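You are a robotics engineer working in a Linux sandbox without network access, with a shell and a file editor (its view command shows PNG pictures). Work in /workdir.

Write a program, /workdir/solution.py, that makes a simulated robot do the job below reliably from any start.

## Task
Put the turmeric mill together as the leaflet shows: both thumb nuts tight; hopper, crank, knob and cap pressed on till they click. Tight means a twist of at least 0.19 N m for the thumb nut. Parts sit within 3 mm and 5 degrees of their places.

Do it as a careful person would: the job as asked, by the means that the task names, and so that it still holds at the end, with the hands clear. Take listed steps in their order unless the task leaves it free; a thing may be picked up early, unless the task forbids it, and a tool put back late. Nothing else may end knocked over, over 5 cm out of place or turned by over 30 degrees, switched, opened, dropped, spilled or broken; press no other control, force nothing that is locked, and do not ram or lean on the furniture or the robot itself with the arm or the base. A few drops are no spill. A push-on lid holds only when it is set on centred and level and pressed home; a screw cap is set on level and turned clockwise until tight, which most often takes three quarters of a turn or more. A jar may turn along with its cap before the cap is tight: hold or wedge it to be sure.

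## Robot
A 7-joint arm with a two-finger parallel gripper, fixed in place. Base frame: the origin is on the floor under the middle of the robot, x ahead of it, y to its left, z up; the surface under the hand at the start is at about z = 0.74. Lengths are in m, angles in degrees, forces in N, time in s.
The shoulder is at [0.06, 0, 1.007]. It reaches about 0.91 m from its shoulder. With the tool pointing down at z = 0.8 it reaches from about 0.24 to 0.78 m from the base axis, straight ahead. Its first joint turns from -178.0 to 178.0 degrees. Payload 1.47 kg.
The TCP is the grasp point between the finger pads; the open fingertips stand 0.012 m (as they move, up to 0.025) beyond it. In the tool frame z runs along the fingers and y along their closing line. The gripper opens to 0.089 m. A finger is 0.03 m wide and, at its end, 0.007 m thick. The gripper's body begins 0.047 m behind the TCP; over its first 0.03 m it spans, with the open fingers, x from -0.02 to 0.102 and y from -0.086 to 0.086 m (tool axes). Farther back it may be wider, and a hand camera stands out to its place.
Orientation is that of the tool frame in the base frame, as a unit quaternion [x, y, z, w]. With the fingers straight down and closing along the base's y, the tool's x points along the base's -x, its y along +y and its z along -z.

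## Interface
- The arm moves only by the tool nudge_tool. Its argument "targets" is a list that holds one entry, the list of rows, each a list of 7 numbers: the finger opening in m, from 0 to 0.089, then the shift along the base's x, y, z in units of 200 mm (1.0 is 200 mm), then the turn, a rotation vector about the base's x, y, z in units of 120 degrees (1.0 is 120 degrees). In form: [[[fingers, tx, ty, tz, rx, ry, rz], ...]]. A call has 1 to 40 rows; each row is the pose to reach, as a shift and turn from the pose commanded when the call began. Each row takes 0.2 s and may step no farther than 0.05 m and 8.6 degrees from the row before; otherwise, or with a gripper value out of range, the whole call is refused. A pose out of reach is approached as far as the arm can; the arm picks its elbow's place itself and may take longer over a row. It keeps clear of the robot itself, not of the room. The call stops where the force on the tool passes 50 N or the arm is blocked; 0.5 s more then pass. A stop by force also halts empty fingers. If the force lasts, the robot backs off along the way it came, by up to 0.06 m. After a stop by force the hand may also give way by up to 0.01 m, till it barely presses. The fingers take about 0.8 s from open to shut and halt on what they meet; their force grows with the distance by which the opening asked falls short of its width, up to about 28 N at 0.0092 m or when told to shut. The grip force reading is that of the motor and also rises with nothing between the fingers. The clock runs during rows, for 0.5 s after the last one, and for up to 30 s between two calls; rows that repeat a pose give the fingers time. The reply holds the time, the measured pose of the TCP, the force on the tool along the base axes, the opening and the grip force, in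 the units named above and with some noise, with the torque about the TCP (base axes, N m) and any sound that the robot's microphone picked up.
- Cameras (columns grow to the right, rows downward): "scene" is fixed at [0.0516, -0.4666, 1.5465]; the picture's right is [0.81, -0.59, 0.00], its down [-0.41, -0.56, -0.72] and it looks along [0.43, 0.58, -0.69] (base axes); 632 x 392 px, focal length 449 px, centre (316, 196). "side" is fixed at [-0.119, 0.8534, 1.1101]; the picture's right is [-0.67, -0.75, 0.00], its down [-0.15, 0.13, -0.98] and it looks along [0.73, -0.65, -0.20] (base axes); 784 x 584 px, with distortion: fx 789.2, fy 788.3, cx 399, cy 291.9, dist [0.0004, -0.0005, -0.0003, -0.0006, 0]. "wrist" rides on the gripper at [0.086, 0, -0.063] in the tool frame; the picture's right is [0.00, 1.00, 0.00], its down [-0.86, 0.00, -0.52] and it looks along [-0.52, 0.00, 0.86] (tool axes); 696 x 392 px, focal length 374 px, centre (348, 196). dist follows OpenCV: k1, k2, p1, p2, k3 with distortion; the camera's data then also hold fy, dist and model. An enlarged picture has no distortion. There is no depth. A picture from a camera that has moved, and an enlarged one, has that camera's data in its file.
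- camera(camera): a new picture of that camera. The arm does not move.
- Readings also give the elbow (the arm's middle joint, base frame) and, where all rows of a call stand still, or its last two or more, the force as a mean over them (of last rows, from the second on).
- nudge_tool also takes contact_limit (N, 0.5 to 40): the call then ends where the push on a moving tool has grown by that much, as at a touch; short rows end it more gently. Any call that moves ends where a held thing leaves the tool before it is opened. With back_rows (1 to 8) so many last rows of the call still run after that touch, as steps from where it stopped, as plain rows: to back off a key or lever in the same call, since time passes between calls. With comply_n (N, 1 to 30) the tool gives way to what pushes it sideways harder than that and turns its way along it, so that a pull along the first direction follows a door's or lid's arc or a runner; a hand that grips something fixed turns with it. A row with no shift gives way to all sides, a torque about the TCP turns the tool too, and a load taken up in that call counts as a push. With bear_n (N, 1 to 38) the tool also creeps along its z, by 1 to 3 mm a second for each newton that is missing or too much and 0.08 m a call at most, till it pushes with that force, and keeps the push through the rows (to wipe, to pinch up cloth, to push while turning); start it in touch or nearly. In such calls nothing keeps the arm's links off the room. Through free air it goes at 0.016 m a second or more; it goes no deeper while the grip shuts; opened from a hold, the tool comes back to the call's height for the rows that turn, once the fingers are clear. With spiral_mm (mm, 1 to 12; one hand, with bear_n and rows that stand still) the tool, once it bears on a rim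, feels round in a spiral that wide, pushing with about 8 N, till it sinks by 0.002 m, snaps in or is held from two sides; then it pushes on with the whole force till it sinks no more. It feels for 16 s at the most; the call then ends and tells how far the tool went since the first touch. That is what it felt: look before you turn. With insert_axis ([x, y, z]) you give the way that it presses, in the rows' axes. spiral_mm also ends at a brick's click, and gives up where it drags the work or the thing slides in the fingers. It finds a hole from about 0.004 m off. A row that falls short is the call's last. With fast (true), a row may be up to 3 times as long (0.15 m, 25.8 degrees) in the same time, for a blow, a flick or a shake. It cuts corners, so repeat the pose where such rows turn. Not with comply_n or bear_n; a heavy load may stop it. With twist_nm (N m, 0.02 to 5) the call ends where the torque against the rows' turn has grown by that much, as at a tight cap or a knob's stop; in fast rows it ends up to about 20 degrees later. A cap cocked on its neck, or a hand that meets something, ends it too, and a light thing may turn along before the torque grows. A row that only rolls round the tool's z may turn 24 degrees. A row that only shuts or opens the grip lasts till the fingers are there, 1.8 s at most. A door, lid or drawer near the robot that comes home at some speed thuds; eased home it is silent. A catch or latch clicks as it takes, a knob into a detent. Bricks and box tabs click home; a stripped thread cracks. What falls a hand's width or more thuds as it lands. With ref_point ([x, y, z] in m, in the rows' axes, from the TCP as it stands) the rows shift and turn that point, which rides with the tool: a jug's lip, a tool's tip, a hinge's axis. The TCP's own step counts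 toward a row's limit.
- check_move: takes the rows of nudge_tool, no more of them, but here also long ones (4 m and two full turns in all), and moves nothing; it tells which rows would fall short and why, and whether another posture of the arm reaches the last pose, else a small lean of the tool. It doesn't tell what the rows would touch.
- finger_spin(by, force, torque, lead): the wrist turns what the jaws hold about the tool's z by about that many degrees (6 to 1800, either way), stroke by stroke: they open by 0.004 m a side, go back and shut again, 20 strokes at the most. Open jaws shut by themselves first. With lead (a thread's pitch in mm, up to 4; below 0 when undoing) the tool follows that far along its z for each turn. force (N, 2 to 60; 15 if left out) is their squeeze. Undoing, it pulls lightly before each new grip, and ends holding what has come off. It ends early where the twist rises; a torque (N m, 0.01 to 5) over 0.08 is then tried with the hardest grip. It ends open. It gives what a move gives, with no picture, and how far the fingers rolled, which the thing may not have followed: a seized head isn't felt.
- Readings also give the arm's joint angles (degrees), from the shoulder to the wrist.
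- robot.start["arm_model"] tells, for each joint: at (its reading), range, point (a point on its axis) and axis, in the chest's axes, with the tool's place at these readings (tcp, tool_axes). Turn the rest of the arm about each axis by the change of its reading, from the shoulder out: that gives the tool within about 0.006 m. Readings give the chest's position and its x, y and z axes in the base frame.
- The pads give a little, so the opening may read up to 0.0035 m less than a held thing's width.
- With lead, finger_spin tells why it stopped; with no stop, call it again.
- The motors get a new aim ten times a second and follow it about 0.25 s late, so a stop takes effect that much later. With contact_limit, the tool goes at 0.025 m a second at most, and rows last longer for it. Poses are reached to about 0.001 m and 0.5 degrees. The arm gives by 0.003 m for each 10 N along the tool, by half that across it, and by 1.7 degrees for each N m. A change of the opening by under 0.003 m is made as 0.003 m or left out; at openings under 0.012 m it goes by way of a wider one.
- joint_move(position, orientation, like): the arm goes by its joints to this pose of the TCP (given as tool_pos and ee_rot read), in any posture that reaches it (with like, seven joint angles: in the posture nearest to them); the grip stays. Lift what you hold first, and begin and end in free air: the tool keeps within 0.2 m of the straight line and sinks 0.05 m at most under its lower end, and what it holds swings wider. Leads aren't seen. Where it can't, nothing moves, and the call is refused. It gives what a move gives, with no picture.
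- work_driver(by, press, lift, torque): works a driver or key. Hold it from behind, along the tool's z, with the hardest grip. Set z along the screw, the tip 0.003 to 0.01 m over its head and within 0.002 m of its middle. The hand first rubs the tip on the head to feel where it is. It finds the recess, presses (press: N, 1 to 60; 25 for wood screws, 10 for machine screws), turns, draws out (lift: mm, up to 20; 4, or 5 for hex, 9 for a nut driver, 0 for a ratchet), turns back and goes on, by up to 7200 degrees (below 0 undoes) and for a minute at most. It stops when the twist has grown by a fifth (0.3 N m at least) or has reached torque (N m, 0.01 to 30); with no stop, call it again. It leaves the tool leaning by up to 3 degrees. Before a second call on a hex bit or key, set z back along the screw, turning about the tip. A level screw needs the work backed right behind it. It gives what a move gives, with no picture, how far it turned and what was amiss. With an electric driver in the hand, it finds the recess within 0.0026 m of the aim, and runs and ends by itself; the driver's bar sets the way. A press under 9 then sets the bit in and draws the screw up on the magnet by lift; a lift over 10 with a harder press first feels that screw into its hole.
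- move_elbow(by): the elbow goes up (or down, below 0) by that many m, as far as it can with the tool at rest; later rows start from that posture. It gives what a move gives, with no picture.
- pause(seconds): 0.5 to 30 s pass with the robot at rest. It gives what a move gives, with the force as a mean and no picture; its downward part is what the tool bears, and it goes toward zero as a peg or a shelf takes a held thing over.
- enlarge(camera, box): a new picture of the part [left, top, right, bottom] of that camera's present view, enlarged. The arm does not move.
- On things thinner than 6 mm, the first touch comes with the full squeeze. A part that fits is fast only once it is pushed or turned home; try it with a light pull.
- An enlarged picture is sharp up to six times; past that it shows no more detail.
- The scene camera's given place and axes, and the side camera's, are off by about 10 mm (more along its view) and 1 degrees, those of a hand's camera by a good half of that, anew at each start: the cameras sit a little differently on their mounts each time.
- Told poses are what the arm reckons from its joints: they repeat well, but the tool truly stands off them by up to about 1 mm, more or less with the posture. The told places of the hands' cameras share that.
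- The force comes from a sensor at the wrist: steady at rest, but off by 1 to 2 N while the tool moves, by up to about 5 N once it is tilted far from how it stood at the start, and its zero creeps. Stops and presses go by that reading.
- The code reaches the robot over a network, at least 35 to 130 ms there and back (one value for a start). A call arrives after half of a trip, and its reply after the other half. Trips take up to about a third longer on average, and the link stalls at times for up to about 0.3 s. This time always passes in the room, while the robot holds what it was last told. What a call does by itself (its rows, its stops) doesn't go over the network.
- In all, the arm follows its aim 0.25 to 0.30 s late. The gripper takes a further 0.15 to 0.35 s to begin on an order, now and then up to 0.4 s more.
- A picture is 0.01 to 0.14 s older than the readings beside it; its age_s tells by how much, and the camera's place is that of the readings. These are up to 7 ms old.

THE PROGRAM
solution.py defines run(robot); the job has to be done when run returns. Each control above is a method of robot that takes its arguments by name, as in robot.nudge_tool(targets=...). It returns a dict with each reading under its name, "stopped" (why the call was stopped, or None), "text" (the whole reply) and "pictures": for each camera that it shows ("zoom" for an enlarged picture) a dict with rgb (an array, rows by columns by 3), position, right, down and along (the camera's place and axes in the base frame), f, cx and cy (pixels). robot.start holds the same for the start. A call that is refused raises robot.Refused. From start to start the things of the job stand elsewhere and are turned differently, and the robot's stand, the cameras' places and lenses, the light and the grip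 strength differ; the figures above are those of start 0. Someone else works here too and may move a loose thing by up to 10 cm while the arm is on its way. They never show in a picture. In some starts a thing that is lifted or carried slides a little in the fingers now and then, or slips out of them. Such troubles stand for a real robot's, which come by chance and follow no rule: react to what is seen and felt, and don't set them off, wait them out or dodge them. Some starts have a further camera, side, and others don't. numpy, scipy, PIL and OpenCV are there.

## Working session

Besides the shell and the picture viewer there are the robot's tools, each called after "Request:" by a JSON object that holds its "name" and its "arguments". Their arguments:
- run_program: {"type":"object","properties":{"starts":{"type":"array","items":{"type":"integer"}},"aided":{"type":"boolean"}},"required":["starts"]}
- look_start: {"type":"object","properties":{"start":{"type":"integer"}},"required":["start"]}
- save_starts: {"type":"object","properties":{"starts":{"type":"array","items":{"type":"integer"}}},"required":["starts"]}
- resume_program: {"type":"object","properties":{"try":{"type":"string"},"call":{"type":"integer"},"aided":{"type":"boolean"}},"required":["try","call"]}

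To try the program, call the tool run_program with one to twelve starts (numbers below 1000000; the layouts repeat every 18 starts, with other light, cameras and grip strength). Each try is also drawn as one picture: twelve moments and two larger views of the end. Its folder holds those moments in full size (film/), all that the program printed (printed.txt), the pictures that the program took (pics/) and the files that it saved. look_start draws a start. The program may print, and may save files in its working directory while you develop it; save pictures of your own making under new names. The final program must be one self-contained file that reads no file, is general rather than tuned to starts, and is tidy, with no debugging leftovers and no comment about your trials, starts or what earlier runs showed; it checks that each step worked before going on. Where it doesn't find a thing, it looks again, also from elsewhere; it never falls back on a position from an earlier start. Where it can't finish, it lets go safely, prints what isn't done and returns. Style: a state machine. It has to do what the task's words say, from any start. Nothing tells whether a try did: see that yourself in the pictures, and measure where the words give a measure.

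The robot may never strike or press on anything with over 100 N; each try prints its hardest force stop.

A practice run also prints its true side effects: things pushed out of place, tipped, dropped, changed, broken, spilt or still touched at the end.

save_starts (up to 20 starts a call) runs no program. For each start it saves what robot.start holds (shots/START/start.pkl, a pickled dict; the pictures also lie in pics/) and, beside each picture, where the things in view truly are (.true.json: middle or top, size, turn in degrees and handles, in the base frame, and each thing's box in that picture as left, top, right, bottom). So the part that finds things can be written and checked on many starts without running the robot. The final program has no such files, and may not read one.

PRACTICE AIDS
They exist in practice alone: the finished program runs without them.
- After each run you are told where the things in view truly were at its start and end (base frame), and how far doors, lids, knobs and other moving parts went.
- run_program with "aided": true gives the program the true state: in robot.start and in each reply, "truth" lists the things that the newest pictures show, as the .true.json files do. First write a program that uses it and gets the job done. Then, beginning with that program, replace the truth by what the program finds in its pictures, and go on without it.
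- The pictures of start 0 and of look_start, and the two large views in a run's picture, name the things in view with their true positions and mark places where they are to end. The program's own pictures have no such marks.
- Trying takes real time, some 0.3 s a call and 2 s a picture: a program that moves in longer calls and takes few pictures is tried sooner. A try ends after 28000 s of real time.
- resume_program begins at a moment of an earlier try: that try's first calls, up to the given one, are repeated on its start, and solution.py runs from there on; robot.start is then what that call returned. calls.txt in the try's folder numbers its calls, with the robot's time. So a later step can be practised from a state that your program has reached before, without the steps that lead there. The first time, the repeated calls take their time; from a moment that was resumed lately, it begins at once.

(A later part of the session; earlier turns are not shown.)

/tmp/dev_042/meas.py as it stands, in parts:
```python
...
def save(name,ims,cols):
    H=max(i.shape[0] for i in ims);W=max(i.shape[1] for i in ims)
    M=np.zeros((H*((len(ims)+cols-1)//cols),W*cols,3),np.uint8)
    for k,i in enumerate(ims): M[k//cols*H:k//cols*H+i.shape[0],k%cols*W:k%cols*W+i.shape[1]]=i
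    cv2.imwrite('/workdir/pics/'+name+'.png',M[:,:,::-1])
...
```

Request:
{"name": "run_program", "arguments": {"starts": [118,119,120,121,122,123,124,125,126,127,128,129]}}

```text
start 118: the program ran to its end; ended at 1128 s after 551 calls; force stops 0; side effects: none; picture: runs/081_start118/film.png
truly, at the start (base frame, m): catch scoop middle [0.554, 0.329, 0.757], turned 78.0 degrees; six-sided ring burr middle [0.436, 0.009, 0.757], turned 116.0 degrees; mill spindle middle [0.589, 0.109, 0.808], turned -82.0 degrees; brass spacer middle [0.529, 0.179, 0.746], turned 2.0 degrees; cone burr middle [0.683, 0.124, 0.753], turned 117.0 degrees; feed auger middle [0.664, 0.202, 0.75], turned 67.0 degrees; bearing bridge middle [0.4, -0.411, 0.745], turned 103.0 degrees; flanged bush middle [0.71, -0.168, 0.749], turned -165.0 degrees; fineness ring middle [0.511, -0.263, 0.745], turned -166.0 degrees; brass hopper middle [0.64, -0.446, 0.762], turned -155.0 degrees; thumb nut middle [0.794, -0.27, 0.747], turned -30.0 degrees; thumb nut middle [0.796, -0.073, 0.747], turned -128.0 degrees; mill crank middle [0.415, -0.138, 0.752], turned 81.0 degrees; crank knob middle [0.561, -0.153, 0.753], turned -5.0 degrees; red spindle cap middle [0.728, 0.015, 0.747], turned 5.0 degrees
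truly, at the end (base frame, m): catch scoop middle [0.598, -0.025, 0.767], turned -90.0 degrees; six-sided ring burr middle [0.618, -0.025, 0.819], turned 30.0 degrees; mill spindle middle [0.618, -0.026, 0.861], turned 173.0 degrees; brass spacer middle [0.618, -0.025, 0.814], turned -78.0 degrees; feed auger middle [0.618, -0.025, 0.857], turned -108.0 degrees; bearing bridge middle [0.618, -0.026, 0.879], turned 90.0 degrees; flanged bush middle [0.618, -0.026, 0.884], turned 121.0 degrees; fineness ring middle [0.618, -0.026, 0.898], turned 139.0 degrees; brass hopper middle [0.618, -0.025, 0.842], turned 150.0 degrees; thumb nut middle [0.618, -0.075, 0.891], turned -172.0 degrees; thumb nut middle [0.618, 0.025, 0.891], turned -34.0 degrees; mill crank middle [0.618, -0.058, 0.916], turned -90.0 degrees; crank knob middle [0.618, -0.093, 0.931], turned -179.0 degrees; red spindle cap middle [0.618, -0.027, 0.924], turned -115.0 degrees; spindle holder middle [0.589, 0.109, 0.755], turned -82.0 degrees
The mill is put together.

start 119: the program ran to its end; ended at 1409 s after 676 calls; force stops 0; side effects: none; picture: runs/081_start119/film.png
truly, at the start (base frame, m): catch scoop middle [0.537, 0.351, 0.757], turned -49.0 degrees; six-sided ring burr middle [0.371, 0.237, 0.757], turned -47.0 degrees; mill spindle middle [0.671, 0.305, 0.808], turned -57.0 degrees; brass spacer middle [0.694, 0.465, 0.746], turned -133.0 degrees; cone burr middle [0.431, 0.252, 0.753], turned 117.0 degrees; feed auger middle [0.777, 0.181, 0.75], turned 109.0 degrees; bearing bridge middle [0.48, -0.238, 0.745], turned 153.0 degrees; flanged bush middle [0.445, -0.006, 0.749], turned 96.0 degrees; fineness ring middle [0.543, -0.367, 0.745],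 turned 61.0 degrees; brass hopper middle [0.655, -0.118, 0.762], turned 44.0 degrees; thumb nut middle [0.78, -0.18, 0.747], turned -119.0 degrees; thumb nut middle [0.514, -0.005, 0.747], turned -176.0 degrees; mill crank middle [0.478, 0.047, 0.752], turned -8.0 degrees; crank knob middle [0.492, -0.065, 0.753], turned -151.0 degrees; red spindle cap middle [0.67, -0.264, 0.747], turned 79.0 degrees
truly, at the end (base frame, m): catch scoop middle [0.597, 0.075, 0.767], turned -90.0 degrees; six-sided ring burr middle [0.618, 0.075, 0.819], turned -31.0 degrees; mill spindle middle [0.618, 0.075, 0.861], turned 2.0 degrees; brass spacer middle [0.618, 0.075, 0.814], turned -77.0 degrees; cone burr middle [0.618, 0.075, 0.833], turned 170.0 degrees; feed auger middle [0.618, 0.075, 0.857], turned 165.0 degrees; bearing bridge middle [0.618, 0.076, 0.879], turned -90.0 degrees; flanged bush middle [0.618, 0.075, 0.884], turned -178.0 degrees; fineness ring middle [0.618, 0.075, 0.898], turned -164.0 degrees; brass hopper middle [0.618, 0.075, 0.842], turned 150.0 degrees; thumb nut middle [0.618, 0.025, 0.891], turned -42.0 degrees; thumb nut middle [0.618, 0.125, 0.891], turned -43.0 degrees; mill crank middle [0.618, 0.043, 0.916], turned -90.0 degrees; crank knob middle [0.618, 0.008, 0.931], turned 19.0 degrees; red spindle cap middle [0.619, 0.074, 0.924], turned 56.0 degrees
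The mill is put together.

start 120: the program ran to its end; ended at 1226 s after 598 calls; force stops 0; side effects: none; picture: runs/081_start120/film.png
truly, at the start (base frame, m): catch scoop middle [0.469, 0.484, 0.757], turned -49.0 degrees; six-sided ring burr middle [0.684, 0.387, 0.757], turned 37.0 degrees; mill spindle middle [0.687, 0.285, 0.808], turned -74.0 degrees; brass spacer middle [0.482, 0.34, 0.746], turned -81.0 degrees; cone burr middle [0.71, 0.131, 0.753], turned -74.0 degrees; feed auger middle [0.562, 0.447, 0.75], turned -42.0 degrees; bearing bridge middle [0.46, 0.074, 0.745], turned -42.0 degrees; flanged bush middle [0.537, -0.031, 0.749], turned 121.0 degrees; fineness ring middle [0.478, -0.136, 0.745], turned -23.0 degrees; brass hopper middle [0.766, 0.048, 0.762], turned -103.0 degrees; thumb nut middle [0.538, 0.232, 0.747], turned 66.0 degrees; thumb nut middle [0.555, -0.127, 0.747], turned 41.0 degrees; mill crank middle [0.674, -0.174, 0.752], turned 24.0 degrees; crank knob middle [0.785, -0.064, 0.753], turned -56.0 degrees; red spindle cap middle [0.759, -0.142, 0.747], turned 153.0 degrees
truly, at the end (base frame, m): catch scoop middle [0.597, 0.125, 0.767], turned -90.0 degrees; six-sided ring burr middle [0.618, 0.125, 0.819], turned 91.0 degrees; mill spindle middle [0.618, 0.125, 0.861], turned -15.0 degrees; brass spacer middle [0.618, 0.125, 0.814], turned -26.0 degrees; cone burr middle [0.618, 0.125, 0.833], turned 46.0 degrees; feed auger middle [0.618, 0.125, 0.857], turned 7.0 degrees; bearing bridge middle [0.618, 0.126, 0.879], turned 90.0 degrees; flanged bush middle [0.618, 0.125, 0.884], turned -139.0 degrees; fineness ring middle [0.618, 0.125, 0.898], turned 93.0 degrees; brass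 hopper middle [0.618, 0.125, 0.842], turned -29.0 degrees; thumb nut middle [0.618, 0.175, 0.891], turned 101.0 degrees; thumb nut middle [0.618, 0.075, 0.891], turned 132.0 degrees; mill crank middle [0.618, 0.093, 0.916], turned -91.0 degrees; crank knob middle [0.617, 0.058, 0.932], turned -34.0 degrees; red spindle cap middle [0.618, 0.124, 0.924], turned -117.0 degrees; spindle holder middle [0.687, 0.286, 0.755], turned -74.0 degrees
The mill is put together.

start 121: the program ran to its end; ended at 1273 s after 618 calls; force stops 0; side effects: none; picture: runs/081_start121/film.png
truly, at the start (base frame, m): catch scoop middle [0.585, 0.337, 0.757], turned -94.0 degrees; six-sided ring burr middle [0.437, 0.397, 0.757], turned 160.0 degrees; mill spindle middle [0.73, 0.274, 0.808], turned -85.0 degrees; brass spacer middle [0.652, 0.164, 0.746], turned -45.0 degrees; cone burr middle [0.699, 0.368, 0.753], turned 112.0 degrees; feed auger middle [0.565, 0.024, 0.75], turned 8.0 degrees; bearing bridge middle [0.634, -0.306, 0.745], turned 118.0 degrees; flanged bush middle [0.797, -0.015, 0.749], turned 155.0 degrees; fineness ring middle [0.847, -0.171, 0.745], turned -110.0 degrees; brass hopper middle [0.494, -0.098, 0.762], turned 15.0 degrees; thumb nut middle [0.784, 0.07, 0.747], turned 125.0 degrees; thumb nut middle [0.582, -0.099, 0.747], turned 48.0 degrees; mill crank middle [0.668, -0.127, 0.752], turned 78.0 degrees; crank knob middle [0.622, -0.426, 0.753], turned -10.0 degrees; red spindle cap middle [0.422, -0.218, 0.747], turned -74.0 degrees
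truly, at the end (base frame, m): catch scoop middle [0.648, 0.025, 0.767], turned -90.0 degrees; six-sided ring burr middle [0.668, 0.025, 0.819], turned 150.0 degrees; mill spindle middle [0.669, 0.025, 0.861], turned -12.0 degrees; brass spacer middle [0.668, 0.025, 0.814], turned 38.0 degrees; cone burr middle [0.668, 0.025, 0.833], turned 173.0 degrees; feed auger middle [0.668, 0.025, 0.857], turned 78.0 degrees; bearing bridge middle [0.668, 0.025, 0.879], turned -90.0 degrees; flanged bush middle [0.669, 0.025, 0.884], turned -90.0 degrees; fineness ring middle [0.669, 0.025, 0.898], turned 3.0 degrees; brass hopper middle [0.668, 0.025, 0.842], turned 120.0 degrees; thumb nut middle [0.668, -0.025, 0.891], turned 159.0 degrees; thumb nut middle [0.668, 0.075, 0.891], turned 139.0 degrees; mill crank middle [0.669, -0.007, 0.916], turned -91.0 degrees; crank knob middle [0.668, -0.042, 0.931], turned 0.0 degrees; red spindle cap middle [0.669, 0.024, 0.924], turned 46.0 degrees
The mill is put together.

start 122: the program ran to its end; ended at 1029 s after 457 calls; force stops 0; side effects: none; picture: runs/081_start122/film.png
truly, at the start (base frame, m): catch scoop middle [0.49, 0.404, 0.757], turned -176.0 degrees; six-sided ring burr middle [0.451, 0.249, 0.757], turned -149.0 degrees; mill spindle middle [0.681, 0.439, 0.808], turned -84.0 degrees; brass spacer middle [0.595, 0.409, 0.746], turned 53.0 degrees; cone burr middle [0.715, 0.28, 0.753], turned 13.0 degrees; feed auger middle [0.53, 0.299, 0.75], turned 3.0 degrees; bearing bridge middle [0.721, -0.313, 0.745], turned 51.0 degrees; flanged bush middle [0.532, 0.072, 0.749], turned 12.0 degrees; fineness ring middle [0.464, -0.004, 0.745], turned 31.0 degrees; brass hopper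 middle [0.531, -0.161, 0.762], turned -52.0 degrees; thumb nut middle [0.723, 0.09, 0.747], turned -20.0 degrees; thumb nut middle [0.41, 0.099, 0.747], turned -69.0 degrees; mill crank middle [0.757, -0.032, 0.752], turned 84.0 degrees; crank knob middle [0.665, -0.038, 0.753], turned 91.0 degrees; red spindle cap middle [0.462, -0.282, 0.747], turned 153.0 degrees
truly, at the end (base frame, m): catch scoop middle [0.598, 0.125, 0.767], turned -90.0 degrees; six-sided ring burr middle [0.618, 0.125, 0.819], turned -150.0 degrees; mill spindle middle [0.618, 0.125, 0.861], turned -41.0 degrees; brass spacer middle [0.618, 0.125, 0.814], turned 115.0 degrees; cone burr middle [0.618, 0.125, 0.833], turned 70.0 degrees; feed auger middle [0.618, 0.125, 0.857], turned 78.0 degrees; bearing bridge middle [0.619, 0.125, 0.879], turned 90.0 degrees; flanged bush middle [0.619, 0.125, 0.884], turned -113.0 degrees; fineness ring middle [0.619, 0.125, 0.898], turned 121.0 degrees; brass hopper middle [0.618, 0.125, 0.842], turned 49.0 degrees; thumb nut middle [0.618, 0.075, 0.891], turned 67.0 degrees; thumb nut middle [0.618, 0.175, 0.891], turned -15.0 degrees; mill crank middle [0.619, 0.093, 0.916], turned -90.0 degrees; crank knob middle [0.618, 0.058, 0.932], turned -60.0 degrees; red spindle cap middle [0.619, 0.125, 0.924], turned -88.0 degrees
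The mill is put together.

start 123: the program ran to its end; ended at 1046 s after 495 calls; force stops 0; side effects: none; picture: runs/081_start123/film.png
truly, at the start (base frame, m): catch scoop middle [0.679, 0.02, 0.757], turned 29.0 degrees; six-sided ring burr middle [0.649, 0.367, 0.757], turned -83.0 degrees; mill spindle middle [0.667, 0.481, 0.808], turned -115.0 degrees; brass spacer middle [0.542, 0.453, 0.746], turned 65.0 degrees; cone burr middle [0.72, 0.384, 0.753], turned 72.0 degrees; feed auger middle [0.49, 0.243, 0.75], turned -5.0 degrees; bearing bridge middle [0.498, 0.032, 0.745], turned -168.0 degrees; flanged bush middle [0.549, 0.109, 0.749], turned -80.0 degrees; fineness ring middle [0.574, -0.103, 0.745], turned -115.0 degrees; brass hopper middle [0.775, 0.231, 0.762], turned 89.0 degrees; thumb nut middle [0.566, 0.197, 0.747], turned 81.0 degrees; thumb nut middle [0.516, -0.244, 0.747], turned -87.0 degrees; mill crank middle [0.395, 0.159, 0.752], turned 140.0 degrees; crank knob middle [0.701, -0.15, 0.753], turned -82.0 degrees; red spindle cap middle [0.493, -0.131, 0.747], turned -170.0 degrees
truly, at the end (base frame, m): catch scoop middle [0.648, 0.175, 0.767], turned -90.0 degrees; six-sided ring burr middle [0.668, 0.175, 0.819], turned -31.0 degrees; mill spindle middle [0.668, 0.174, 0.861], turned -70.0 degrees; brass spacer middle [0.668, 0.175, 0.814], turned 121.0 degrees; cone burr middle [0.668, 0.175, 0.833], turned 130.0 degrees; feed auger middle [0.668, 0.175, 0.857], turned 58.0 degrees; bearing bridge middle [0.668, 0.175, 0.879], turned -90.0 degrees; flanged bush middle [0.668, 0.175, 0.884], turned -65.0 degrees; fineness ring middle [0.668, 0.174, 0.898], turned -8.0 degrees; brass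 hopper middle [0.668, 0.175, 0.842], turned 163.0 degrees; thumb nut middle [0.668, 0.225, 0.891], turned 106.0 degrees; thumb nut middle [0.668, 0.125, 0.891], turned 14.0 degrees; mill crank middle [0.669, 0.142, 0.916], turned -89.0 degrees; crank knob middle [0.669, 0.108, 0.931], turned 16.0 degrees; red spindle cap middle [0.668, 0.174, 0.924], turned -64.0 degrees
The mill is put together.

start 124: the program ran to its end; ended at 1100 s after 517 calls; force stops 0; side effects: none; picture: runs/081_start124/film.png
truly, at the start (base frame, m): catch scoop middle [0.631, 0.24, 0.757], turned 22.0 degrees; six-sided ring burr middle [0.433, 0.081, 0.757], turned -32.0 degrees; mill spindle middle [0.74, 0.285, 0.808], turned -84.0 degrees; brass spacer middle [0.53, 0.308, 0.746], turned 39.0 degrees; cone burr middle [0.701, 0.089, 0.753], turned -105.0 degrees; feed auger middle [0.471, -0.01, 0.75], turned -122.0 degrees; bearing bridge middle [0.532, -0.246, 0.745], turned -53.0 degrees; flanged bush middle [0.494, -0.081, 0.749], turned -18.0 degrees; fineness ring middle [0.759, -0.245, 0.745], turned -171.0 degrees; brass hopper middle [0.741, 0.005, 0.762], turned 129.0 degrees; thumb nut middle [0.408, -0.239, 0.747], turned -66.0 degrees; thumb nut middle [0.811, -0.283, 0.747], turned -3.0 degrees; mill crank middle [0.724, -0.463, 0.752], turned 13.0 degrees; crank knob middle [0.631, -0.125, 0.753], turned -59.0 degrees; red spindle cap middle [0.72, -0.141, 0.747], turned -135.0 degrees
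truly, at the end (base frame, m): catch scoop middle [0.598, 0.025, 0.767], turned -90.0 degrees; six-sided ring burr middle [0.618, 0.025, 0.819], turned 30.0 degrees; mill spindle middle [0.619, 0.025, 0.861], turned -25.0 degrees; brass spacer middle [0.618, 0.025, 0.814], turned 116.0 degrees; cone burr middle [0.618, 0.025, 0.833], turned -1.0 degrees; feed auger middle [0.619, 0.025, 0.857], turned -78.0 degrees; bearing bridge middle [0.618, 0.025, 0.879], turned 90.0 degrees; flanged bush middle [0.619, 0.025, 0.884], turned 90.0 degrees; fineness ring middle [0.619, 0.025, 0.898], turned -65.0 degrees; brass hopper middle [0.618, 0.025, 0.842], turned -140.0 degrees; thumb nut middle [0.618, 0.075, 0.891], turned 35.0 degrees; thumb nut middle [0.618, -0.025, 0.891], turned -40.0 degrees; mill crank middle [0.619, -0.007, 0.916], turned -91.0 degrees; crank knob middle [0.618, -0.042, 0.931], turned -149.0 degrees; red spindle cap middle [0.619, 0.024, 0.924], turned -31.0 degrees
The mill is put together.

start 125: the program ran to its end; ended at 1160 s after 553 calls; force stops 0; side effects: none; picture: runs/081_start125/film.png
truly, at the start (base frame, m): catch scoop middle [0.705, 0.108, 0.757], turned -77.0 degrees; six-sided ring burr middle [0.578, 0.162, 0.757], turned 31.0 degrees; mill spindle middle [0.548, 0.327, 0.808], turned -111.0 degrees; brass spacer middle [0.388, 0.167, 0.746], turned 10.0 degrees; cone burr middle [0.648, 0.206, 0.753], turned 137.0 degrees; feed auger middle [0.497, 0.059, 0.75], turned 131.0 degrees; bearing bridge middle [0.58, -0.251, 0.745], turned -10.0 degrees; flanged bush middle [0.646, -0.374, 0.749], turned 10.0 degrees; fineness ring middle [0.68, -0.158, 0.745], turned -106.0 degrees;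 brass hopper middle [0.799, -0.087, 0.762], turned -180.0 degrees; thumb nut middle [0.503, 0.142, 0.747], turned 86.0 degrees; thumb nut middle [0.552, -0.063, 0.747], turned 22.0 degrees; mill crank middle [0.771, 0.011, 0.752], turned 41.0 degrees; crank knob middle [0.457, -0.217, 0.753], turned 134.0 degrees; red spindle cap middle [0.605, -0.083, 0.747], turned 83.0 degrees; spindle holder middle [0.548, 0.327, 0.755], turned -111.0 degrees
truly, at the end (base frame, m): catch scoop middle [0.598, 0.025, 0.767], turned -90.0 degrees; six-sided ring burr middle [0.618, 0.025, 0.819], turned 90.0 degrees; mill spindle middle [0.618, 0.025, 0.861], turned -50.0 degrees; brass spacer middle [0.618, 0.025, 0.814], turned 72.0 degrees; cone burr middle [0.618, 0.025, 0.833], turned -161.0 degrees; feed auger middle [0.618, 0.025, 0.857], turned -162.0 degrees; bearing bridge middle [0.618, 0.025, 0.879], turned 90.0 degrees; flanged bush middle [0.619, 0.025, 0.884], turned 136.0 degrees; fineness ring middle [0.619, 0.024, 0.898], turned -11.0 degrees; brass hopper middle [0.618, 0.025, 0.842], turned -90.0 degrees; thumb nut middle [0.618, -0.025, 0.891], turned -37.0 degrees; thumb nut middle [0.618, 0.075, 0.891], turned 92.0 degrees; mill crank middle [0.619, -0.008, 0.916], turned -91.0 degrees; crank knob middle [0.618, -0.042, 0.931], turned 60.0 degrees; red spindle cap middle [0.619, 0.024, 0.924], turned 57.0 degrees
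The mill is put together.

start 126: the program ran to its end; ended at 1157 s after 518 calls; force stops 0; side effects: none; picture: runs/081_start126/film.png
truly, at the start (base frame, m): catch scoop middle [0.491, 0.313, 0.757], turned 116.0 degrees; six-sided ring burr middle [0.75, 0.221, 0.757], turned 54.0 degrees; mill spindle middle [0.64, 0.37, 0.808], turned -66.0 degrees; brass spacer middle [0.593, 0.512, 0.746], turned -42.0 degrees; cone burr middle [0.622, 0.242, 0.753], turned 93.0 degrees; feed auger middle [0.483, 0.004, 0.75], turned 173.0 degrees; bearing bridge middle [0.388, -0.062, 0.745], turned 84.0 degrees; flanged bush middle [0.431, -0.23, 0.749], turned 44.0 degrees; fineness ring middle [0.58, -0.215, 0.745], turned 170.0 degrees; brass hopper middle [0.799, 0.068, 0.762], turned 54.0 degrees; thumb nut middle [0.707, 0.135, 0.747], turned -96.0 degrees; thumb nut middle [0.569, -0.069, 0.747], turned 69.0 degrees; mill crank middle [0.496, 0.154, 0.752], turned -82.0 degrees; crank knob middle [0.553, 0.019, 0.753], turned -95.0 degrees; red spindle cap middle [0.714, -0.131, 0.747], turned 6.0 degrees
truly, at the end (base frame, m): catch scoop middle [0.598, 0.125, 0.767], turned -90.0 degrees; six-sided ring burr middle [0.618, 0.125, 0.819], turned 90.0 degrees; mill spindle middle [0.618, 0.125, 0.861], turned -9.0 degrees; brass spacer middle [0.618, 0.125, 0.814], turned 0.0 degrees; cone burr middle [0.618, 0.125, 0.833], turned -117.0 degrees; feed auger middle [0.618, 0.125, 0.857], turned -100.0 degrees; bearing bridge middle [0.618, 0.125, 0.879], turned -90.0 degrees; flanged bush middle [0.618, 0.125, 0.884], turned 158.0 degrees; fineness ring middle [0.618, 0.125, 0.898], turned -67.0 degrees; brass hopper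 middle [0.618, 0.125, 0.842], turned 143.0 degrees; thumb nut middle [0.618, 0.075, 0.891], turned -39.0 degrees; thumb nut middle [0.618, 0.175, 0.891], turned 149.0 degrees; mill crank middle [0.618, 0.093, 0.916], turned -90.0 degrees; crank knob middle [0.618, 0.058, 0.932], turned -128.0 degrees; red spindle cap middle [0.618, 0.125, 0.924], turned 111.0 degrees
The mill is put together.

start 127: the program ran to its end; ended at 1086 s after 533 calls; force stops 0; side effects: none; picture: runs/081_start127/film.png
truly, at the start (base frame, m): catch scoop middle [0.43, 0.236, 0.757], turned -81.0 degrees; six-sided ring burr middle [0.526, 0.56, 0.757], turned 14.0 degrees; mill spindle middle [0.681, 0.337, 0.808], turned -74.0 degrees; brass spacer middle [0.537, 0.423, 0.746], turned -18.0 degrees; cone burr middle [0.684, 0.451, 0.753], turned 15.0 degrees; feed auger middle [0.48, 0.407, 0.75], turned -21.0 degrees; bearing bridge middle [0.719, 0.175, 0.745], turned -110.0 degrees; flanged bush middle [0.52, 0.139, 0.749], turned 36.0 degrees; fineness ring middle [0.387, 0.101, 0.745], turned 87.0 degrees; brass hopper middle [0.56, -0.188, 0.762], turned -81.0 degrees; thumb nut middle [0.735, -0.077, 0.747], turned 2.0 degrees; thumb nut middle [0.763, -0.263, 0.747], turned -156.0 degrees; mill crank middle [0.526, -0.089, 0.752], turned 159.0 degrees; crank knob middle [0.438, -0.166, 0.753], turned 24.0 degrees; red spindle cap middle [0.735, -0.032, 0.747], turned -173.0 degrees; lemon scent wick middle [0.538, -0.4, 0.758], turned -90.0 degrees
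truly, at the end (base frame, m): catch scoop middle [0.598, 0.124, 0.767], turned -90.0 degrees; six-sided ring burr middle [0.618, 0.125, 0.819], turned 29.0 degrees; mill spindle middle [0.618, 0.125, 0.861], turned -13.0 degrees; brass spacer middle [0.618, 0.125, 0.814], turned 39.0 degrees; cone burr middle [0.618, 0.125, 0.833], turned 118.0 degrees; feed auger middle [0.618, 0.125, 0.857], turned 19.0 degrees; bearing bridge middle [0.618, 0.125, 0.879], turned -90.0 degrees; flanged bush middle [0.618, 0.125, 0.884], turned 113.0 degrees; fineness ring middle [0.618, 0.124, 0.898], turned -65.0 degrees; brass hopper middle [0.618, 0.125, 0.842], turned 23.0 degrees; thumb nut middle [0.618, 0.175, 0.891], turned 165.0 degrees; thumb nut middle [0.618, 0.075, 0.891], turned -88.0 degrees; mill crank middle [0.618, 0.092, 0.916], turned -90.0 degrees; crank knob middle [0.618, 0.058, 0.931], turned -97.0 degrees; red spindle cap middle [0.618, 0.124, 0.924], turned -84.0 degrees
The mill is put together.

start 128: the program ran to its end; ended at 1123 s after 543 calls; force stops 0; side effects: none; picture: runs/081_start128/film.png
truly, at the start (base frame, m): catch scoop middle [0.71, 0.231, 0.757], turned 73.0 degrees; six-sided ring burr middle [0.592, 0.187, 0.757], turned 41.0 degrees; mill spindle middle [0.648, 0.345, 0.808], turned -90.0 degrees; brass spacer middle [0.749, 0.37, 0.746], turned 42.0 degrees; cone burr middle [0.553, 0.371, 0.753], turned 151.0 degrees; feed auger middle [0.532, 0.101, 0.75], turned 14.0 degrees; bearing bridge middle [0.554, -0.328, 0.745], turned -31.0 degrees; flanged bush middle [0.485, 0.107, 0.749], turned -61.0 degrees; fineness ring middle [0.67, -0.352, 0.745], turned 146.0 degrees; brass hopper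 middle [0.549, -0.164, 0.762], turned -10.0 degrees; thumb nut middle [0.453, -0.241, 0.747], turned -95.0 degrees; thumb nut middle [0.416, 0.033, 0.747], turned 33.0 degrees; mill crank middle [0.672, -0.06, 0.752], turned -61.0 degrees; crank knob middle [0.737, -0.212, 0.753], turned 32.0 degrees; red spindle cap middle [0.531, 0.036, 0.747], turned 0.0 degrees
truly, at the end (base frame, m): catch scoop middle [0.598, 0.075, 0.767], turned -90.0 degrees; six-sided ring burr middle [0.618, 0.075, 0.819], turned -150.0 degrees; mill spindle middle [0.618, 0.074, 0.861], turned -30.0 degrees; brass spacer middle [0.618, 0.075, 0.814], turned 106.0 degrees; cone burr middle [0.618, 0.075, 0.833], turned -164.0 degrees; feed auger middle [0.618, 0.074, 0.857], turned 20.0 degrees; bearing bridge middle [0.618, 0.075, 0.879], turned 90.0 degrees; flanged bush middle [0.618, 0.074, 0.884], turned -15.0 degrees; fineness ring middle [0.618, 0.074, 0.898], turned -90.0 degrees; brass hopper middle [0.618, 0.075, 0.842], turned 98.0 degrees; thumb nut middle [0.618, 0.025, 0.891], turned 6.0 degrees; thumb nut middle [0.618, 0.125, 0.891], turned 98.0 degrees; mill crank middle [0.618, 0.042, 0.916], turned -90.0 degrees; crank knob middle [0.618, 0.007, 0.931], turned -136.0 degrees; red spindle cap middle [0.618, 0.073, 0.924], turned 105.0 degrees
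The mill is put together.

start 129: the program ran to its end; ended at 1112 s after 517 calls; force stops 0; side effects: none; picture: runs/081_start129/film.png
truly, at the start (base frame, m): catch scoop middle [0.534, 0.09, 0.757], turned 178.0 degrees; six-sided ring burr middle [0.67, 0.091, 0.757], turned 92.0 degrees; mill spindle middle [0.561, 0.231, 0.808], turned -107.0 degrees; brass spacer middle [0.65, 0.327, 0.746], turned 138.0 degrees; cone burr middle [0.381, 0.025, 0.753], turned 98.0 degrees; feed auger middle [0.466, 0.325, 0.75], turned 126.0 degrees; bearing bridge middle [0.653, -0.267, 0.745], turned -127.0 degrees; flanged bush middle [0.452, -0.099, 0.749], turned 87.0 degrees; fineness ring middle [0.748, -0.295, 0.745], turned 40.0 degrees; brass hopper middle [0.747, -0.04, 0.762], turned 20.0 degrees; thumb nut middle [0.551, -0.357, 0.747], turned 150.0 degrees; thumb nut middle [0.566, -0.2, 0.747], turned -137.0 degrees; mill crank middle [0.837, -0.308, 0.752], turned 63.0 degrees; crank knob middle [0.52, -0.11, 0.753], turned 169.0 degrees; red spindle cap middle [0.804, -0.239, 0.747], turned -174.0 degrees; spindle holder middle [0.561, 0.231, 0.755], turned -107.0 degrees
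truly, at the end (base frame, m): catch scoop middle [0.598, -0.024, 0.767], turned -90.0 degrees; six-sided ring burr middle [0.618, -0.025, 0.819], turned -29.0 degrees; mill spindle middle [0.618, -0.025, 0.861], turned 133.0 degrees; brass spacer middle [0.618, -0.025, 0.814], turned 34.0 degrees; cone burr middle [0.618, -0.025, 0.833], turned 15.0 degrees; feed auger middle [0.618, -0.025, 0.857], turned 56.0 degrees; bearing bridge middle [0.618, -0.025, 0.879], turned 90.0 degrees; flanged bush middle [0.619, -0.025, 0.884], turned 1.0 degrees; fineness ring middle [0.619, -0.025, 0.898], turned -34.0 degrees; brass hopper middle [0.618, -0.025, 0.842], turned -68.0 degrees; thumb nut middle [0.618, 0.025, 0.891], turned -114.0 degrees; thumb nut middle [0.618, -0.075, 0.891], turned 129.0 degrees; mill crank middle [0.618, -0.057, 0.916], turned -91.0 degrees; crank knob middle [0.618, -0.092, 0.931], turned 149.0 degrees; red spindle cap middle [0.619, -0.026, 0.924], turned 142.0 degrees
The mill is put together.
```

```bash
cd /workdir && cmp solution.py dev/solution_081_clean.py && echo "same build" && ls runs/081_start118 && cat runs/081_start*/printed.txt | sort | uniq -c && for s in $(seq 118 129); do echo "$s calls $(wc -l < runs/081_start$s/calls.txt) spins $(grep -c finger_spin runs/081_start$s/calls.txt) pics $(ls runs/081_start$s/pics/*.png | wc -l)"; done; awk '{print NF}' runs/081_start119/calls.txt | sort | uniq -c; ls runs/081_start118/pics | head -60 | tr '\n' ' '
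```

```text
same build
calls.txt
film
film.png
pics
printed.txt
solution.py
     12 The mill is put together.
118 calls 551 spins 6 pics 131
119 calls 676 spins 6 pics 158
120 calls 598 spins 6 pics 144
121 calls 618 spins 6 pics 147
122 calls 457 spins 6 pics 111
123 calls 495 spins 6 pics 120
124 calls 517 spins 6 pics 123
125 calls 553 spins 6 pics 136
126 calls 518 spins 6 pics 123
127 calls 533 spins 6 pics 128
128 calls 543 spins 6 pics 129
129 calls 517 spins 6 pics 122
    676 4
000_scene.json 000_scene.png 000_side.json 000_side.png 000_wrist.json 000_wrist.png 005_wrist.json 005_wrist.png 008_wrist.json 008_wrist.png 012_wrist.json 012_wrist.png 015_wrist.json 015_wrist.png 019_wrist.json 019_wrist.png 022_wrist.json 022_wrist.png 026_wrist.json 026_wrist.png 029_wrist.json 029_wrist.png 033_wrist.json 033_wrist.png 036_wrist.json 036_wrist.png 040_wrist.json 040_wrist.png 043_wrist.json 043_wrist.png 048_wrist.json 048_wrist.png 049_zoom.json 049_zoom.png 057_zoom.json 057_zoom.png 058_wrist.json 058_wrist.png 067_zoom.json 067_zoom.png 074_wrist.json 074_wrist.png 075_zoom.json 075_zoom.png 083_wrist.json 083_wrist.png 084_wrist.json 084_wrist.png 096_zoom.json 096_zoom.png 102_wrist.json 102_wrist.png 103_zoom.json 103_zoom.png 111_wrist.json 111_wrist.png 112_wrist.json 112_wrist.png 121_zoom.json 121_zoom.png 
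```

View /workdir/runs/081_start118/film.png

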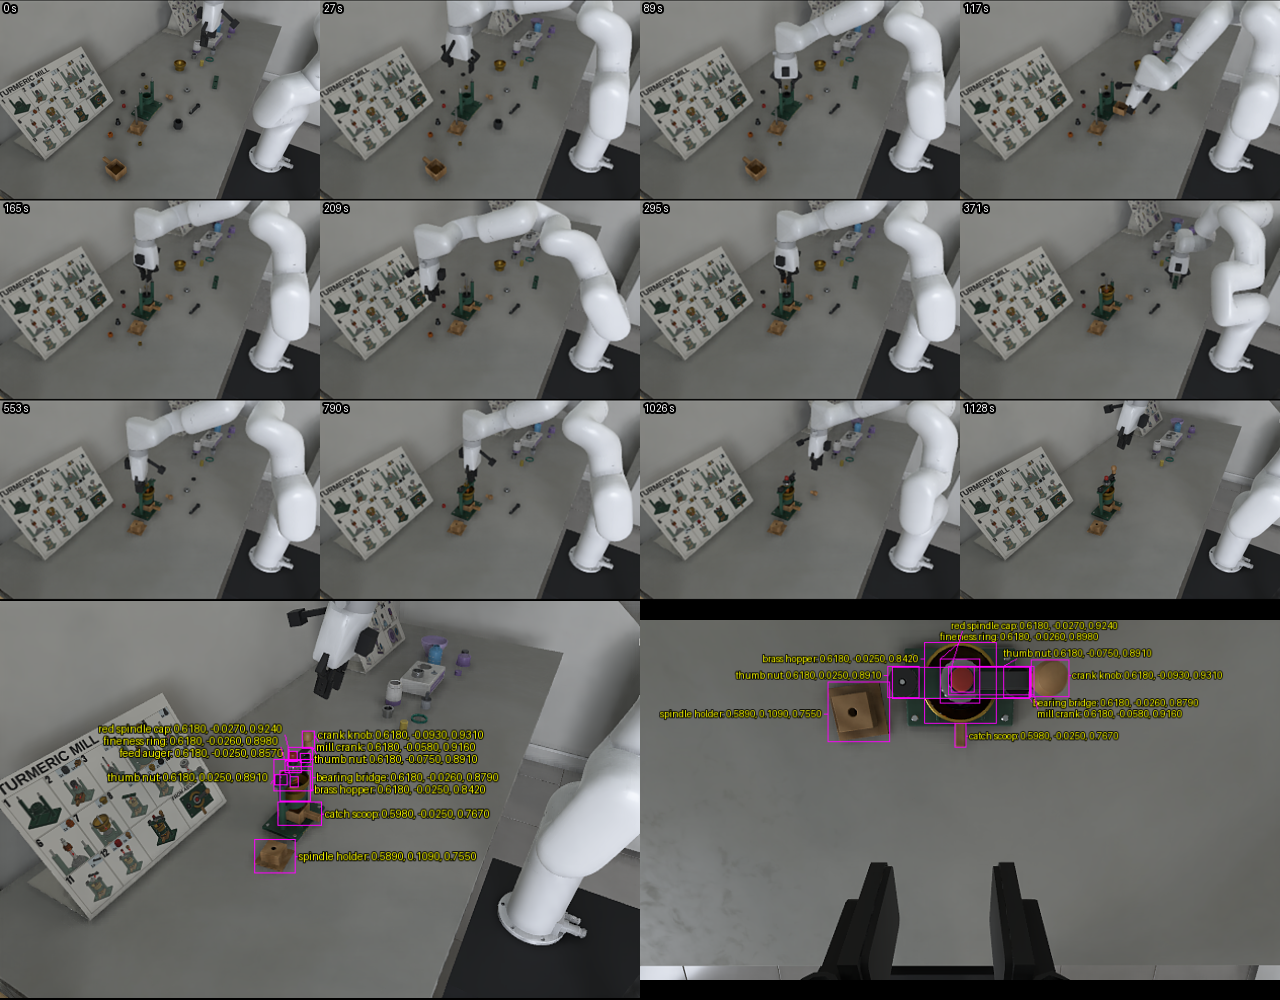

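```bash
cd /workdir && cat > dev/sheet.py <<'E'
import sys,glob,re
from PIL import Image, ImageDraw
def sheet(run,s,N=14,W=112):
    fs=sorted(glob.glob(f'/workdir/runs/{run}_start{s}/pics/*_zoom.png'))
    M=Image.new('RGB',(N*W,W*((len(fs)+N-1)//N)+14)); d=ImageDraw.Draw(M); d.text((3,1),f'START {s}',fill=(0,255,255))
    for k,f in enumerate(fs):
        im=Image.open(f).convert('RGB'); w,h=im.size; im=im.crop(((w-h)//2,0,(w+h)//2,h)).resize((W,W),Image.LANCZOS).point(lambda v:255*(v/255)**.7)
        M.paste(im,(k%N*W,14+k//N*W)); d.text((k%N*W+2,15+k//N*W),f.split('/')[-1][:3],fill=(255,0,0))
    return M
run=sys.argv[1]; S=sys.argv[2:]
for i in range(0,len(S),2):
    ims=[sheet(run,s) for s in S[i:i+2]]; M=Image.new('RGB',(ims[0].width,sum(m.height for m in ims))); y=0
    for m in ims: M.paste(m,(0,y)); y+=m.height
    M.save(f'/tmp/sheet{i//2}.png')
E
python3 dev/sheet.py 081 $(seq 118 129); ls /tmp/sheet*
```

```text
/tmp/sheet0.png
/tmp/sheet1.png
/tmp/sheet2.png
/tmp/sheet3.png
/tmp/sheet4.png
/tmp/sheet5.png
```

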